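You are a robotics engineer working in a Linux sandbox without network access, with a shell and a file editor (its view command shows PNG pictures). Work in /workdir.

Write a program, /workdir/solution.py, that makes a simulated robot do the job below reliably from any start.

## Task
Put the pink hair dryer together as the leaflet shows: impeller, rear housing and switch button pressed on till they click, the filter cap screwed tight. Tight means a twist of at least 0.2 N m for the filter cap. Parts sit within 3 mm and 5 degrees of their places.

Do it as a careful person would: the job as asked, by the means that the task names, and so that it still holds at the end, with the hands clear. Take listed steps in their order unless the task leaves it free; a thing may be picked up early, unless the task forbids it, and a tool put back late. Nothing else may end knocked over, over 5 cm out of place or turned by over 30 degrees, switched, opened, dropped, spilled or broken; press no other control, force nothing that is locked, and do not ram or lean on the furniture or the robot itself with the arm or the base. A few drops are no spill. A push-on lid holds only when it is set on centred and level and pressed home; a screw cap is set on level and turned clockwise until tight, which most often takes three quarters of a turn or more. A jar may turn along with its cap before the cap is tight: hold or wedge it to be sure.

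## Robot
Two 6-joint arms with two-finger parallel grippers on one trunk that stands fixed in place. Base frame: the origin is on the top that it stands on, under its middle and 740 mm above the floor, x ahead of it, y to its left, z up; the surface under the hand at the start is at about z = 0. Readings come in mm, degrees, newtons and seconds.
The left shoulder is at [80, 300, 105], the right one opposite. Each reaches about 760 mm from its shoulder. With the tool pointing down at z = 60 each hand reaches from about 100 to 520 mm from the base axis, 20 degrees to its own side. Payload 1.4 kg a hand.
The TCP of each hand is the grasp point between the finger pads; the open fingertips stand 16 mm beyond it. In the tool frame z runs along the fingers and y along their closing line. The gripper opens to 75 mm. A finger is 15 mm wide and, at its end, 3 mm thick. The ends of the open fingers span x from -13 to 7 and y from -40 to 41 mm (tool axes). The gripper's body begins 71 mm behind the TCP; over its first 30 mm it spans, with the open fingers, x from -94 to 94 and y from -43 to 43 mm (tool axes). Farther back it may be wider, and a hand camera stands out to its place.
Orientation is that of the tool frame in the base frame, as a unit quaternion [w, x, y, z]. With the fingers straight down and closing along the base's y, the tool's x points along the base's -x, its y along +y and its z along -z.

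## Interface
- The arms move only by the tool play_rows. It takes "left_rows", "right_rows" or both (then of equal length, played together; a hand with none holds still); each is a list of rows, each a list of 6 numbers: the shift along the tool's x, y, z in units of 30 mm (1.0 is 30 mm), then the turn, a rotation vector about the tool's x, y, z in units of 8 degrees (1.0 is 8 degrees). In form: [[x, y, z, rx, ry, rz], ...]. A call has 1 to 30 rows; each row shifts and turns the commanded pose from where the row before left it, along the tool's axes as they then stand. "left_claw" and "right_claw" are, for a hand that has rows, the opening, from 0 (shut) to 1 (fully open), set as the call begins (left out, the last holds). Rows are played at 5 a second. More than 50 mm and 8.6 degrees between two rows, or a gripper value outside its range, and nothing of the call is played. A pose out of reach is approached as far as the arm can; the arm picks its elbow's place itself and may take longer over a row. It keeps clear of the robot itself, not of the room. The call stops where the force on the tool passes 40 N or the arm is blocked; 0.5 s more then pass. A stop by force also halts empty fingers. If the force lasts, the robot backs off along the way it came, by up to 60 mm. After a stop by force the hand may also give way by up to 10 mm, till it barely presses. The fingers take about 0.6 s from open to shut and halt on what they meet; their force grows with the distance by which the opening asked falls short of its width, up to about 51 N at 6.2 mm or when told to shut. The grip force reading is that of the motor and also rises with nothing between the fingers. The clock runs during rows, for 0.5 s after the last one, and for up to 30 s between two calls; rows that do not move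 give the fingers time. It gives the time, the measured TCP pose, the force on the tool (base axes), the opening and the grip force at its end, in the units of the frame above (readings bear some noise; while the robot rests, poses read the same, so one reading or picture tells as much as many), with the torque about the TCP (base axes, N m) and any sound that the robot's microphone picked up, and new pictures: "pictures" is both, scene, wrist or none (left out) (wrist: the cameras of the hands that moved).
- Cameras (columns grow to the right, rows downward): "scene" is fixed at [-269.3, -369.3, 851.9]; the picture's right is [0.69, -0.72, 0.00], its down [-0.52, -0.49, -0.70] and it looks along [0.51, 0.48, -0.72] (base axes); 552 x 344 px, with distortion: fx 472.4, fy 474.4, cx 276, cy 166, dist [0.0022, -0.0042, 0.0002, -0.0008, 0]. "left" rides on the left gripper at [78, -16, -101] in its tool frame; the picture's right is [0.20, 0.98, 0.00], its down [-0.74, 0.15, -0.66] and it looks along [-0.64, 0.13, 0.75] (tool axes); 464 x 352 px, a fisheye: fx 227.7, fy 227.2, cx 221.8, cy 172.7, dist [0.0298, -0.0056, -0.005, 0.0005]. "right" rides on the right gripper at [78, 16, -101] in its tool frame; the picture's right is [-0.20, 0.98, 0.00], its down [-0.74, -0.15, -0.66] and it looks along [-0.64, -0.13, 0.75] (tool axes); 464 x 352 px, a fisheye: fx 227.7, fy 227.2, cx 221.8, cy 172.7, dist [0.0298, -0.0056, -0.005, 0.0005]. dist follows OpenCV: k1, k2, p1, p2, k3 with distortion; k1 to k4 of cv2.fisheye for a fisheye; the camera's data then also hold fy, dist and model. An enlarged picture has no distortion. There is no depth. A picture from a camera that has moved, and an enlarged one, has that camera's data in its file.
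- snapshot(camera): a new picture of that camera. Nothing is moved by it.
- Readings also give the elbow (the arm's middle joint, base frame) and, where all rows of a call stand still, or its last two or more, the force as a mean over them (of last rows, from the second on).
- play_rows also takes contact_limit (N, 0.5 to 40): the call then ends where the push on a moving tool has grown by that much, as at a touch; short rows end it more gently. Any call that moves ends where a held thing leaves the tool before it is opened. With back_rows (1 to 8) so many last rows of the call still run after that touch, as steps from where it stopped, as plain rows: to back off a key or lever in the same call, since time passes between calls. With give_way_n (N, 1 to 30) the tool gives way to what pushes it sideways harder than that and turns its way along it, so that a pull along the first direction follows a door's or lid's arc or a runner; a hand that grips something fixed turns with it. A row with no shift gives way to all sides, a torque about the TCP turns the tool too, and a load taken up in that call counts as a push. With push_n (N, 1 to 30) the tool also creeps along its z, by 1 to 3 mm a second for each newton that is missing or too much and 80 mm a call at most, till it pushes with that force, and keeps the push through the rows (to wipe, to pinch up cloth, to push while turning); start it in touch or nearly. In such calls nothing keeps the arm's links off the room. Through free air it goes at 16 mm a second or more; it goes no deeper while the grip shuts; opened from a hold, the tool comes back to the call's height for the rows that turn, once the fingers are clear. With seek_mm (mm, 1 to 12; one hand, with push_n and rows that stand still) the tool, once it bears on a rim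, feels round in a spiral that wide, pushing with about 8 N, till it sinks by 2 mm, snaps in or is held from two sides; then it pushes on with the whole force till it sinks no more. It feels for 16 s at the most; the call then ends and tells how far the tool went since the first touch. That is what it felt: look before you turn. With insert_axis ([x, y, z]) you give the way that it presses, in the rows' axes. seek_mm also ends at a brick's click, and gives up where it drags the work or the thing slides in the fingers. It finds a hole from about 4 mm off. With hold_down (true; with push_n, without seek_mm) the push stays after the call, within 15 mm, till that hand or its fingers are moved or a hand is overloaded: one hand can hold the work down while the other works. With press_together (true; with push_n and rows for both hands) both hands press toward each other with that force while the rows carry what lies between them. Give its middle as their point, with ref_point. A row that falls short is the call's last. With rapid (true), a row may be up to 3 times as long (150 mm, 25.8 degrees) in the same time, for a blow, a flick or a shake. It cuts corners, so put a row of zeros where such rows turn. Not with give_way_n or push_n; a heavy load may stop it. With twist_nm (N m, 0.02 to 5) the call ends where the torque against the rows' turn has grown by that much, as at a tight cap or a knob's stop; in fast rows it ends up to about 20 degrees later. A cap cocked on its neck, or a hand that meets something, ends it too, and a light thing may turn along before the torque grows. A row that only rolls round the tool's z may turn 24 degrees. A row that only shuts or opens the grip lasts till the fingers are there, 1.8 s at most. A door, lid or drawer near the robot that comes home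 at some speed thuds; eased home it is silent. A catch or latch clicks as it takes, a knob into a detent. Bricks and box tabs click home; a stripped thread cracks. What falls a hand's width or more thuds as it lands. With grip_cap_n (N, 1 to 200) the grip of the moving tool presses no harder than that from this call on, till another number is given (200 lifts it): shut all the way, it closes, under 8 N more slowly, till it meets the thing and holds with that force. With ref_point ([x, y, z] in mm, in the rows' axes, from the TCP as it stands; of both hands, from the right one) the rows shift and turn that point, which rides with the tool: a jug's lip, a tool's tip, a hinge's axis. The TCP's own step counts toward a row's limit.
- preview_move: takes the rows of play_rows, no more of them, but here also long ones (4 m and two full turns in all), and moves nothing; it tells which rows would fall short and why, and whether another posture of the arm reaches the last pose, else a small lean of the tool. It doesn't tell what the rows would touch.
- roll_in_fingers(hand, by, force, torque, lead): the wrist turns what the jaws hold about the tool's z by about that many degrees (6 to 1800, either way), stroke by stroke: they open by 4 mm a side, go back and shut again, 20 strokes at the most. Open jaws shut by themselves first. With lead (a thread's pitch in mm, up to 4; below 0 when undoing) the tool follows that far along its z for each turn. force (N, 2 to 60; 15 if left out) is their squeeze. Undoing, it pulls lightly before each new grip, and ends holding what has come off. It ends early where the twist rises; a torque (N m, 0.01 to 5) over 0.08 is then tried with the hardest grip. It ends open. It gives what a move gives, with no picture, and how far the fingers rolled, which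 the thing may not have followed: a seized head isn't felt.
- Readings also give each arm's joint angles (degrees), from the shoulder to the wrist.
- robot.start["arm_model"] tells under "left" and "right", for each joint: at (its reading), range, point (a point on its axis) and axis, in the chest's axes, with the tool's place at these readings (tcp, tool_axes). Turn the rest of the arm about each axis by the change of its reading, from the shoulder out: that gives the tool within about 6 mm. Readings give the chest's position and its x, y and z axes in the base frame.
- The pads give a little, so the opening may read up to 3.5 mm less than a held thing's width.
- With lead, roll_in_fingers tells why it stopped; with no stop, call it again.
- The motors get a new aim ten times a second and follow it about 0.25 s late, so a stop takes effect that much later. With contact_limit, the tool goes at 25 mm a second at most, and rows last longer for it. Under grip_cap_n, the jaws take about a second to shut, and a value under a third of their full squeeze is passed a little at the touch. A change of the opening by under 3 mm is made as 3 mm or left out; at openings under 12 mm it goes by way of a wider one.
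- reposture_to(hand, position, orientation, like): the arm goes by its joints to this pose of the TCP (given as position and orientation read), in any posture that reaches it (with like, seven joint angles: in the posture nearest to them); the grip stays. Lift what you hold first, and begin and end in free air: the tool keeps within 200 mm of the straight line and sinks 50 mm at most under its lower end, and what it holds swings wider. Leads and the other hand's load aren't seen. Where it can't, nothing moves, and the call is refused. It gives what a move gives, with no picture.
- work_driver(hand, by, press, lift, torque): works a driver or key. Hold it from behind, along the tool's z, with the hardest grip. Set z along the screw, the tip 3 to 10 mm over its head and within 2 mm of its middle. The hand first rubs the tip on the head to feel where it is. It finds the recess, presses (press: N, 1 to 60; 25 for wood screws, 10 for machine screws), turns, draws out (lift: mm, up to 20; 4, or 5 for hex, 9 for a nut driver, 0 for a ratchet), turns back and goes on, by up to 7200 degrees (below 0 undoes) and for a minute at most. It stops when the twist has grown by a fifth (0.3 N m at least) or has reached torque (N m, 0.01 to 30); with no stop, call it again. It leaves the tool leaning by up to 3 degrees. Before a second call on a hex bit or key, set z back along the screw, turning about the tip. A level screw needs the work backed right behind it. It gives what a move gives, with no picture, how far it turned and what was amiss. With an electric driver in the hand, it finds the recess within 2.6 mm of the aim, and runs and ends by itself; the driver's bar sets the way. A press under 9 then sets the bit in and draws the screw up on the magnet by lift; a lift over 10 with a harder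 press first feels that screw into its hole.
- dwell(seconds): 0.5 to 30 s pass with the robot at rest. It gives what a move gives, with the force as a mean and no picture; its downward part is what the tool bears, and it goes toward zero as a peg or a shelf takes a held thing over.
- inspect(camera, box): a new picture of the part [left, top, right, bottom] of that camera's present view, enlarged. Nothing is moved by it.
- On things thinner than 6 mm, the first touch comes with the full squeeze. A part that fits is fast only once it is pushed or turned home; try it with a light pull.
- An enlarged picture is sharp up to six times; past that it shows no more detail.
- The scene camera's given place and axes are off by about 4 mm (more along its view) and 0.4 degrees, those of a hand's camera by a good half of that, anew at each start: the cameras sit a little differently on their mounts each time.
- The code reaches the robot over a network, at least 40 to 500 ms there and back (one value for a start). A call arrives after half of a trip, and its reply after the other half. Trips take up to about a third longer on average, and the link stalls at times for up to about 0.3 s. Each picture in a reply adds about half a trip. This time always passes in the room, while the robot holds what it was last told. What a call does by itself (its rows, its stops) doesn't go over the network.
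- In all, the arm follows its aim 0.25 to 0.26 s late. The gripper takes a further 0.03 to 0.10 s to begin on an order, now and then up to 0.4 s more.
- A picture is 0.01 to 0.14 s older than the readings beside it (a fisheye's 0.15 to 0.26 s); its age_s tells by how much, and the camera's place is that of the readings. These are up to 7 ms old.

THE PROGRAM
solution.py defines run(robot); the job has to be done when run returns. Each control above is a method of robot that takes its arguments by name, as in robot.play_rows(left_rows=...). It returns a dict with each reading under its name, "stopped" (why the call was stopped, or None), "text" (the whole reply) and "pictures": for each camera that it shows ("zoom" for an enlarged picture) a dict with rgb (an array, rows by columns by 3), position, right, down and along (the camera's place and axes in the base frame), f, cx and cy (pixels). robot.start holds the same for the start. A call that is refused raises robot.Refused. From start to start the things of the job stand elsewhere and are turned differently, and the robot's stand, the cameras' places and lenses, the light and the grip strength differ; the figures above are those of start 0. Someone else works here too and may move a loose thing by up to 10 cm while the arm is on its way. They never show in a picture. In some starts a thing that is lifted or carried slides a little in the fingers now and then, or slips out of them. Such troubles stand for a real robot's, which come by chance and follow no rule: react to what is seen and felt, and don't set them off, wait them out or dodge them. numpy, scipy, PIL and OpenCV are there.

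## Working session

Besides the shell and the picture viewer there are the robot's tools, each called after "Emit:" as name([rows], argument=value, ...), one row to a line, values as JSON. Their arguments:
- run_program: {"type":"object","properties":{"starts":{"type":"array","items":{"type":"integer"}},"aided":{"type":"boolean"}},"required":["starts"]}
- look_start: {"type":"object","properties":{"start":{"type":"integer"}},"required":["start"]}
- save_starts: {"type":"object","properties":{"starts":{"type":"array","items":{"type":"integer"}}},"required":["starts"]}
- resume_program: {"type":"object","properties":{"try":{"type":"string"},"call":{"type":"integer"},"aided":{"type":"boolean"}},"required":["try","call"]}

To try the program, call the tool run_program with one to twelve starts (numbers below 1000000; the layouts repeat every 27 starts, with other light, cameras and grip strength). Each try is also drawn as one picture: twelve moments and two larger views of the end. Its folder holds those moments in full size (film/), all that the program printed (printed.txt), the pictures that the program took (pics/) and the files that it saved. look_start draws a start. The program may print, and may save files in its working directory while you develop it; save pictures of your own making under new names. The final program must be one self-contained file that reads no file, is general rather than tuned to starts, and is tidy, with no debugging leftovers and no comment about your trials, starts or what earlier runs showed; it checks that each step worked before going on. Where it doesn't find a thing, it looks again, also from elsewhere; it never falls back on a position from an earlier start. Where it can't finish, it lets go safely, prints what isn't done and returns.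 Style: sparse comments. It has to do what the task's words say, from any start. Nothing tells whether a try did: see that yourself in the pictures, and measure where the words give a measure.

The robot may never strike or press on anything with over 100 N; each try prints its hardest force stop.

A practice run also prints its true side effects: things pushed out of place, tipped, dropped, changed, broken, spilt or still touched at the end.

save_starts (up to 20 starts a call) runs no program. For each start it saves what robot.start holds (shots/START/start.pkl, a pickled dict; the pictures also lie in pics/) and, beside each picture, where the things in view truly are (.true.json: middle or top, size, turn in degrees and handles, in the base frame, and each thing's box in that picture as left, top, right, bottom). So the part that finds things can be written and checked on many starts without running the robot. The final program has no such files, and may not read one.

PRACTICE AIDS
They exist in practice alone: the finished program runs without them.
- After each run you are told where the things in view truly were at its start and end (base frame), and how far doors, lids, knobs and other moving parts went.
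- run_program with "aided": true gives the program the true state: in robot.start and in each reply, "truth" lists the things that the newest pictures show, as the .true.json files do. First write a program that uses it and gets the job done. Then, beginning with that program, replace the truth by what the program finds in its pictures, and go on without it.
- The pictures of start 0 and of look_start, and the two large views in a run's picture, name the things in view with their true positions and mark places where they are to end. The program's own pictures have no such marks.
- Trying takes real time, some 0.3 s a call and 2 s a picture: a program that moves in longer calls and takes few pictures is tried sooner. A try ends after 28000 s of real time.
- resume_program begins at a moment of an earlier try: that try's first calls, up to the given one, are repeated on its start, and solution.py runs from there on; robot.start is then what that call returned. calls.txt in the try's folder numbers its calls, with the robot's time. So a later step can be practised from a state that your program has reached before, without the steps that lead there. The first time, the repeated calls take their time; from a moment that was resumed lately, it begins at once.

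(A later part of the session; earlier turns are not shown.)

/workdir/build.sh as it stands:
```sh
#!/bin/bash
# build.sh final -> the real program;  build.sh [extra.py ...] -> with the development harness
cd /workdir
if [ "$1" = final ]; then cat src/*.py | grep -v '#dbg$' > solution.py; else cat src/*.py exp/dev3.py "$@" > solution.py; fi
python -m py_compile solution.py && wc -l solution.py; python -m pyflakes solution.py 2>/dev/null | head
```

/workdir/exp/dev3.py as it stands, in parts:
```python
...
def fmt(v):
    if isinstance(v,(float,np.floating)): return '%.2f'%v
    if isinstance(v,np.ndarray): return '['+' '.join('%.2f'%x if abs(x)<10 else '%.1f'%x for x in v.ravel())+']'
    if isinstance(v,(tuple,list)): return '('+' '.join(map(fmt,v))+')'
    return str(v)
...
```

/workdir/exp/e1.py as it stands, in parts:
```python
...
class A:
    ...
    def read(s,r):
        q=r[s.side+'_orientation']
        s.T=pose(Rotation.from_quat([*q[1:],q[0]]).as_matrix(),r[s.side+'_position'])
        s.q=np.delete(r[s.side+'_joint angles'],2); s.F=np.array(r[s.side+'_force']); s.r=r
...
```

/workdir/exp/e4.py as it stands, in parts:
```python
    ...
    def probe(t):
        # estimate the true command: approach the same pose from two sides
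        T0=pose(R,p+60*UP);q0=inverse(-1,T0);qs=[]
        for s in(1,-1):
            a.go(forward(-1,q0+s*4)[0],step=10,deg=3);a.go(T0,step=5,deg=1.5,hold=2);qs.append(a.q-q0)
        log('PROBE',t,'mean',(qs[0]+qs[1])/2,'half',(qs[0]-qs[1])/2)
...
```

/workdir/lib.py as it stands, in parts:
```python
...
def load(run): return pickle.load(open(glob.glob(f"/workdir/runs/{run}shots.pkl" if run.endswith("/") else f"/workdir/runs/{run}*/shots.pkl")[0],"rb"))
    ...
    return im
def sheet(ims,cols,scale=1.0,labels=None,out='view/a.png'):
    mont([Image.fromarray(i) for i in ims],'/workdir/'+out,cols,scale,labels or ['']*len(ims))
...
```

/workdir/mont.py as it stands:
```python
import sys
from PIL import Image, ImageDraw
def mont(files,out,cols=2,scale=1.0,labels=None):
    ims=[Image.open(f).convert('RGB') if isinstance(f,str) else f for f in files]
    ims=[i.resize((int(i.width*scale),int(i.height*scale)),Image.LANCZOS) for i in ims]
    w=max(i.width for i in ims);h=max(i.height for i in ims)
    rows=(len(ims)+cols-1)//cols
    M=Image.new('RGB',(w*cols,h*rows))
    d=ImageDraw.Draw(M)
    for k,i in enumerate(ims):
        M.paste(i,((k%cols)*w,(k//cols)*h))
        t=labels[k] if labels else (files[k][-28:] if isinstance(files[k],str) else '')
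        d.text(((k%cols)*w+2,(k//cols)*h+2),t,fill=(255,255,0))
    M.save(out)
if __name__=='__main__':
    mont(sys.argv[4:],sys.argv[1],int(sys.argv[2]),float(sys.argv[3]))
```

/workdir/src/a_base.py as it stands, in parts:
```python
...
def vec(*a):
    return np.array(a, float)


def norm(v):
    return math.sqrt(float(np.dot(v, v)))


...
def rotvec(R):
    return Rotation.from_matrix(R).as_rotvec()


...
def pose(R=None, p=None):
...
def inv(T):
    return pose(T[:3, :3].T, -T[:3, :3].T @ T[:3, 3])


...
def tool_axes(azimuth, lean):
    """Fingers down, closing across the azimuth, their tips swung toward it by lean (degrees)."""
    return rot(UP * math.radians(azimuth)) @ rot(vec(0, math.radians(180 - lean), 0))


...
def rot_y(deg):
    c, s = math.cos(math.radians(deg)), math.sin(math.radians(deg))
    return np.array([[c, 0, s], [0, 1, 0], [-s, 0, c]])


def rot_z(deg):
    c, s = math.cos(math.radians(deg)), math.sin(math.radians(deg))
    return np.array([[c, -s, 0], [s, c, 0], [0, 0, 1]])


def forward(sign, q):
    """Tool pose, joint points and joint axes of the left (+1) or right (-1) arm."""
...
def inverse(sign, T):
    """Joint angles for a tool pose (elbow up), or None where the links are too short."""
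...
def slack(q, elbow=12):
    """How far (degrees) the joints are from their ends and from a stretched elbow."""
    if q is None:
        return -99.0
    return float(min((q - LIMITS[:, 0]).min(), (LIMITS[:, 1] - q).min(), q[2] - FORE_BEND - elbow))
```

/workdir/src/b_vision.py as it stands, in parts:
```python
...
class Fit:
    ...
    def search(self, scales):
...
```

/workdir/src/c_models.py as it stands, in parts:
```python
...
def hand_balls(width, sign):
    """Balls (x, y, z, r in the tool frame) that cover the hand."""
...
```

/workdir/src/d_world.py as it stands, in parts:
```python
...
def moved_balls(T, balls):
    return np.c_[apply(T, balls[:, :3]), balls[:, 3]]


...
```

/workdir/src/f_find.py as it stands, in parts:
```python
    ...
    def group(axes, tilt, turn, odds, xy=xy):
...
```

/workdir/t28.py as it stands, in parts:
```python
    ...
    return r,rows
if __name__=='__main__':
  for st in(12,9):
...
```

```bash
cd /workdir && cat > t41.py <<'E'
from lib import *
def seg(P,a,b):
    t=np.clip((P-a)@(b-a)/((b-a)@(b-a)),0,1); return np.linalg.norm(P-a-t[:,None]*(b-a),axis=1)
def info(sign,q,width=40):
    T,(base,shoulder,elbow,wrist,knuckle,_),axes=forward(sign,q)
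    H=moved_balls(T,hand_balls(width,sign))
    du=seg(H[:,:3],shoulder,elbow)-H[:,3]; db=seg(H[:,:3],base*(1,1,0),base)-H[:,3]
    cam=H[-3,:3]
    return 'q',q,'tcp',T[:3,3],'cam r,z',norm((cam-base)[:2]),cam[2],'upper',du.min(),du.argmin()-len(H),'base',db.min(),db.argmin()-len(H)
for n,s,calls,ai in((21,7,range(134,146),0),(22,25,range(655,670),0),(22,22,range(130,143),1)):
    d=load('%03d_start%d/'%(n,s)); print(n,s)
    last=None
    for call,st in sorted([(x['call'],x['state']) for x in d['shots']]+d['points'],key=lambda x:x[0]):
        if call in calls:
            q=st['arms'][ai]['q']
            if last is None or np.abs(q-last).max()>0.5: print(call,fmt(info((1,-1)[ai],q)), fmt(st['arms'][1-ai]['q']) if s==25 else '')
            last=q
E
python t41.py; sed -n 112,125p runs/021_start7/log.txt | cut -c1-250
```

```text
21 7
135 (q [61.2 -44.1 155.8 17.7 89.9 -0.15] tcp [177.4 86.2 73.3] cam r,z 104.21 77.77 upper 64.84 -3 base 80.21 -3) 
144 (q [61.8 -37.7 156.0 6.96 90.8 0.82] tcp [190.8 59.7 76.2] cam r,z 134.29 70.58 upper 95.59 -3 base 110.29 -3) 
22 25
656 (q [36.9 -20.2 132.5 24.3 89.5 -1.97] tcp [309.0 113.1 110.5] cam r,z 171.98 132.47 upper 130.52 -3 base 150.16 -3) [54.6 -40.2 88.0 83.6 87.9 -2.14]
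659 (q [36.9 -18.0 132.5 24.1 89.5 -1.98] tcp [309.5 113.0 99.2] cam r,z 173.38 126.32 upper 130.93 -3 base 150.69 -3) [54.6 -40.2 88.0 83.6 87.9 -2.14]
667 (q [35.5 -19.0 135.4 22.7 87.1 -1.50] tcp [303.4 117.7 88.7] cam r,z 165.90 117.37 upper 122.55 -3 base 142.36 -3) [54.6 -40.2 88.0 83.6 87.9 -2.14]
22 22
130 (q [29.4 -13.0 123.4 79.1 89.6 -8.97] tcp [175.0 -241.9 103.1] cam r,z 60.58 228.05 upper 43.28 -3 base 113.16 -3) 
135 (q [30.6 -12.1 130.8 72.0 89.5 -9.34] tcp [167.3 -243.3 70.0] cam r,z 55.77 196.37 upper 30.14 -3 base 83.04 -3) 
139 (q [30.0 -12.7 124.3 78.3 89.4 -9.10] tcp [173.0 -240.8 98.9] cam r,z 60.42 224.42 upper 41.73 -3 base 109.84 -3) 
140 (q [16.9 -19.1 129.1 78.1 83.8 -6.19] tcp [158.6 -256.1 95.8] cam r,z 37.68 219.30 upper 29.80 -3 base 96.35 -3) 
c133 p79 FETCH heater core False (6.62 left h54 lean-35 world52 az2 open40 cost0.9 [138.5 66.2 0.00] [0.00 0.00 1.00] left h54 lean-35 world35 az85 open40 cost1.6)
c135 p80    sight left 0.65 70.73 2.58 [-0.52 1.88 -3.80 0.46 0.04 0.08]
c138 p83    look 1.04 (0.67 0.34 0.64) [0.20 0.13 -0.56 -1.98 -1.15 -0.09] tilt 87/90 err [-0.07 -1.23 0.98]
c139 p83 TROUBLE the left arm stopped: left hand out of reach, approached as far as the arm can: row 1 (row 1: the arm would meet the robot's body; short by 13.0 mm and 1.0 degrees)
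c142 p83 -- checkpoint t=203 cpu=82 real=513
c142 p83 FETCH heater core False (7.08 left h26 lean-35 world54 az2 open68 cost1.1 [138.5 66.2 0.00] [0.00 0.00 1.00] left h26 lean-35 world35 az85 open68 cost1.6)
c144 p84    sight left 0.65 71.31 0.70 [0.01 0.76 -1.15 0.12 -0.10 0.13]
c147 p87    look 1.09 (0.71 0.27 0.66) [0.38 -0.33 -0.11 0.03 -0.24 0.11] tilt 89/90 err [0.13 -1.10 0.41]
c148 p87     short [-0.22 0.12 -1.40 0.24 -0.30 -0.15] [0.31 0.82 0.91 0.90 0.70 0.71]
c149 p88    look 1.13 (0.73 0.36 0.66) [0.52 -2.76 3.35 -0.52 -0.23 -0.20] tilt 90/90 err [0.51 -1.43 0.30]
c151 p89    look 1.08 (0.70 0.35 0.67) [0.39 0.72 -1.20 0.05 0.13 0.03] tilt 90/90 err [1.03 -4.19 3.65]
c151 p89     miss [1.69 -3.52 -3.21] 0.29 [0.00 0.00]
c152 p89     miss [-0.35 -0.59 0.36] 0.19 [0.00 0.00]
c153 p89   closed 41.50 27.60 [-1.12 2.26 -0.07] [-0.56 0.90 0.33] tilt 90/90 err [1.43 -3.46 2.44] old
```

```bash
cd /workdir && ls runs/021_start7/film; python - <<'E'
from PIL import Image
import glob
fs=sorted(glob.glob('runs/021_start7/film/*'))
print([Image.open(f).size for f in fs])
E
```

```text
00_0s.png
01_23s.png
02_69s.png
03_97s.png
04_120s.png
05_198s.png
06_278s.png
07_350s.png
08_433s.png
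09_535s.png
10_735s.png
11_856s.png
[(640, 400), (640, 400), (640, 400), (640, 400), (640, 400), (640, 400), (640, 400), (640, 400), (640, 400), (640, 400), (640, 400), (640, 400)]
```

View /workdir/runs/022_start22/film.png

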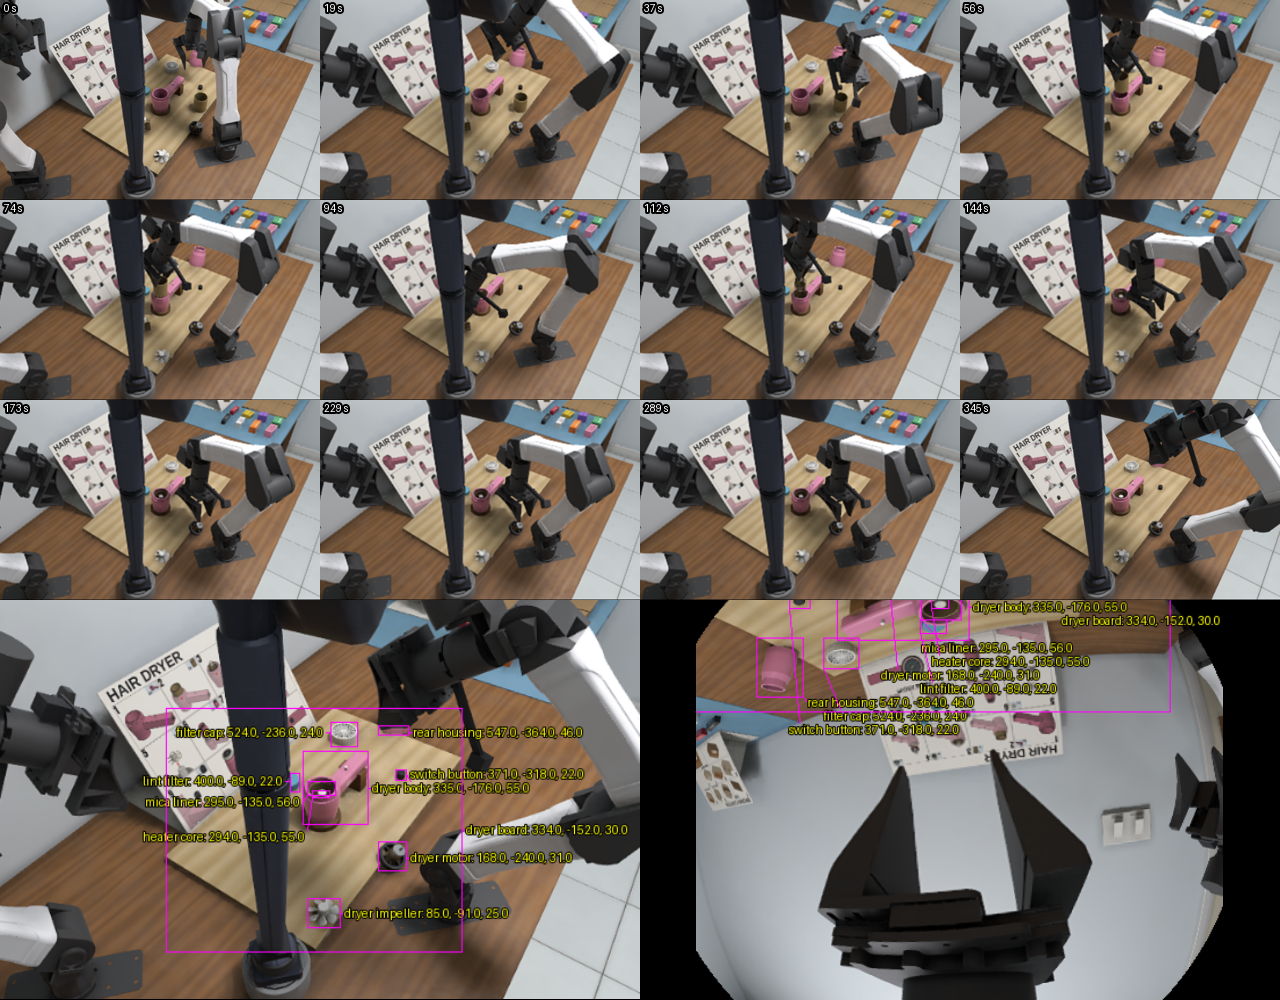

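```bash
cd /workdir && cat > exp/e20.py <<'E'


def run(robot):
    rng=np.random.default_rng(0); out=[]
    for k in range(420):
        side,sign=(('left',1),('right',-1))[k%2]
        q0=np.delete(robot.start[side+'_joint angles'],2)
        j1=rng.uniform(-20,85)
        # a safe posture out in front, then in toward the base
        lean=rng.uniform(-25,75); z=rng.uniform(20,130); q5=90+rng.normal()*10; q6=rng.normal()*(25 if k%4<2 else 60)
        def at(r):
            T=pose(tool_axes(-sign*j1,lean),vec(60,300*sign,0)+rot_z(-sign*j1)@vec(r,0,z))
            q=inverse(sign,T)
            if q is None: return None
            q[4],q[5]=q5,np.clip(q6,-110,110); return q
        qs=[q for q in (at(r) for r in np.arange(400,20,-5.0)) if slack(q,4)>1]
        qs=qs[-26:] if k%3 else qs[-52::2]
        if len(qs)<4: continue
        first=qs[0].copy()
        mid=np.r_[j1,q0[1:]]
        path=[q0,(q0+mid)/2,mid,(mid+first)/2]+qs
        P=[forward(sign,q)[0] for q in path]
        rows=[]
        for A,B in zip(P,P[1:]):
            D=inv(A)@B; rows.append([float(v) for v in np.r_[D[:3,3]/30,np.degrees(rotvec(D[:3,:3]))/8]])
        try: r=robot.preview_move(**{side+'_rows':rows}); text=r['text']
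        except robot.Refused as e: text='REFUSED '+str(e)
        out.append((sign,path[1:],text))
        if k<4: print(text[:600])
    pickle.dump(out,open('probe.pkl','wb'))
E
./build.sh exp/e20.py
```

```text
2478 solution.py
```

Emit:
run_program(starts=[22], aided=true)

```text
start 22: the program ran to its end; ended at 66 s after 415 calls; force stops 0; side effects: none; picture: runs/023_start22/film.png
truly, at the start (base frame, mm): mica liner middle [266.0, -280.0, 44.0], turned 45.0 degrees; heater core middle [212.0, -56.0, 43.0], turned -25.0 degrees; dryer motor middle [168.0, -240.0, 31.0], turned -152.0 degrees; lint filter middle [400.0, -89.0, 22.0], turned -113.0 degrees; dryer impeller middle [85.0, -91.0, 25.0], turned -1.0 degrees; rear housing middle [547.0, -364.0, 46.0], turned 134.0 degrees; filter cap middle [524.0, -236.0, 24.0], turned 18.0 degrees; switch button middle [371.0, -318.0, 22.0], turned 126.0 degrees; dryer body middle [335.0, -175.0, 55.0], turned -47.0 degrees; dryer board middle [334.0, -152.0, 30.0], turned -47.0 degrees; dryer leaflet middle [528.0, 28.0, 133.0], turned -47.0 degrees
truly, at the end (base frame, mm): mica liner middle [266.0, -280.0, 44.0], turned 45.0 degrees; heater core middle [212.0, -56.0, 43.0], turned -25.0 degrees; dryer motor middle [168.0, -240.0, 31.0], turned -152.0 degrees; lint filter middle [400.0, -89.0, 22.0], turned -113.0 degrees; dryer impeller middle [85.0, -91.0, 25.0], turned -1.0 degrees; rear housing middle [547.0, -364.0, 46.0], turned 134.0 degrees; filter cap middle [524.0, -236.0, 24.0], turned 18.0 degrees; switch button middle [371.0, -318.0, 22.0], turned 126.0 degrees; dryer body middle [335.0, -175.0, 55.0], turned -47.0 degrees; dryer board middle [334.0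, -152.0, 30.0], turned -47.0 degrees; dryer leaflet middle [528.0, 28.0, 133.0], turned -47.0 degrees
left hand would fall short: row 16, 17, 18, 19, 20, 21, 22, 23, 24, 25, 26, 27, 28, 29 (row 16: the arm would meet the robot's body; short by 4.0 mm and 0.0 degrees; no clear posture reaches the last pose from here)
right hand would fall short: row 10, 11, 12, 13, 14, 15, 16, 17, 18, 19, 20, 21, 22, 23, 24, 25, 26, 27, 28, 29 (row 10: the arm would meet the robot's body; short by 3.0 mm and 0.0 degrees; no clear posture reaches the last pose from here)
every row is in reach
```

```bash
cd /workdir; cat > t42.py <<'E'
from lib import *
import re
out=pickle.load(open('runs/023_start22/probe.pkl','rb'))
def seg(P,a,b):
    t=np.clip((P-a)@(b-a)/((b-a)@(b-a)),0,1); return np.linalg.norm(P-a-t[:,None]*(b-a),axis=1)
def feats(sign,q):
    T,(base,shoulder,elbow,wrist,knuckle,_),axes=forward(sign,q)
    H=moved_balls(T,hand_balls(75,sign))
    cam=H[-3,:3]
    loc=(rot_z(-sign*q[0])@rot_y(q[1])).T@(cam-shoulder)*(1,sign,1)
    b=(rot_z(-sign*q[0])).T@(cam-base*(1,1,0))*(1,sign,1)
    w=(cam-base*(1,1,0))*(1,-sign,1)
    F=H[:-18]
    return dict(du=seg(cam[None],shoulder,elbow)[0],loc=loc,b=b,w=w,fing=(seg(F[:,:3],base*(1,1,0),base)-F[:,3]).min(),tcp=(T[:3,3]-base*(1,1,0))*(1,-sign,1))
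bad,good=[],[]
for sign,path,text in out:
    m=re.search(r'row (\d+): ([^;]*);',text)
    if text.startswith('REF'): continue
    k=int(m.group(1))-1 if m else len(path)
    if m and 'body' in m.group(2) and k>3: bad.append((sign,path[k],path[k-1]))
    good+=[(sign,q) for q in path[3:k]]
if __name__=='__main__':
    print(len(bad),len(good))
    import matplotlib; matplotlib.use('Agg'); import matplotlib.pyplot as plt
    B=[feats(s,q) for s,q,_ in bad]; G=[feats(s,q) for s,q in good]
    fig,ax=plt.subplots(1,3,figsize=(18,7))
    for L,c,sz in((G,'g',2),(B,'r',12)):
        ax[0].scatter([norm(f['loc'][:2]) for f in L],[f['loc'][2] for f in L],c=c,s=sz)
        ax[1].scatter([norm(f['b'][:2]) for f in L],[f['b'][2] for f in L],c=c,s=sz)
        ax[2].scatter([f['w'][0] for f in L if f['w'][2]<90],[f['w'][1] for f in L if f['w'][2]<90],c=c,s=sz)
    ax[0].set_xlim(0,200);ax[1].set_xlim(0,200);[a.grid() for a in ax]
    plt.tight_layout();plt.savefig('view/a.png',dpi=70)
E
python t42.py
```

```text
324 6378Traceback (most recent call last):
  File "/workdir/t42.py", line 24, in <module>
    import matplotlib; matplotlib.use('Agg'); import matplotlib.pyplot as plt
    ^^^^^^^^^^^^^^^^^
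ModuleNotFoundError: No module named 'matplotlib'
```

View /workdir/view/a.png

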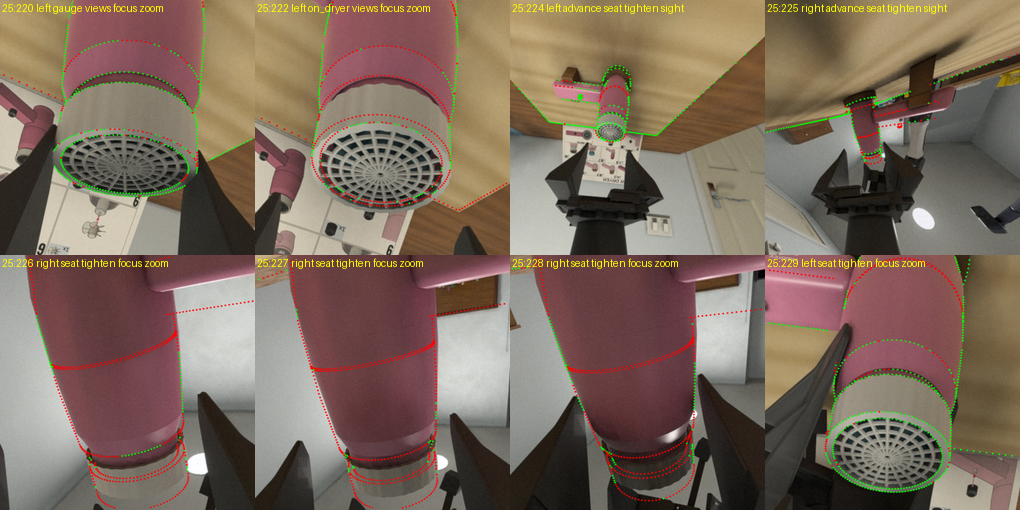

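```bash
cd /workdir && python - <<'E'
s=open('t42.py').read()
s=s[:s.index("    import matplotlib")]+'''    B=[feats(s,q) for s,q,_ in bad]; G=[feats(s,q) for s,q in good]
    def plot(fx,x0,y0,k=2.0):
        im=np.full((600,450,3),255,np.uint8)
        for v in range(-300,400,50):
            cv2.line(im,(int((v-x0)*k),0),(int((v-x0)*k),600),(200,200,200)); cv2.putText(im,str(v),(int((v-x0)*k),595),0,0.35,(0,0,0))
            cv2.line(im,(0,600-int((v-y0)*k)),(450,600-int((v-y0)*k)),(200,200,200)); cv2.putText(im,str(v),(0,600-int((v-y0)*k)),0,0.35,(0,0,0))
        for L,c,sz in((G,(0,160,0),1),(B,(255,0,0),2)):
            for f in L:
                p=fx(f)
                if p is not None: cv2.circle(im,(int((p[0]-x0)*k),600-int((p[1]-y0)*k)),sz,c,-1)
        return im
    sheet([plot(lambda f:(norm(f['loc'][:2]),f['loc'][2]),0,-120),plot(lambda f:(norm(f['b'][:2]),f['b'][2]),0,-20),plot(lambda f:f['w'][:2] if 30<f['w'][2]<90 else None,-20,-100)],3)
'''
open('t42.py','w').write(s)
E
python t42.py
```

```text
324 6378
```

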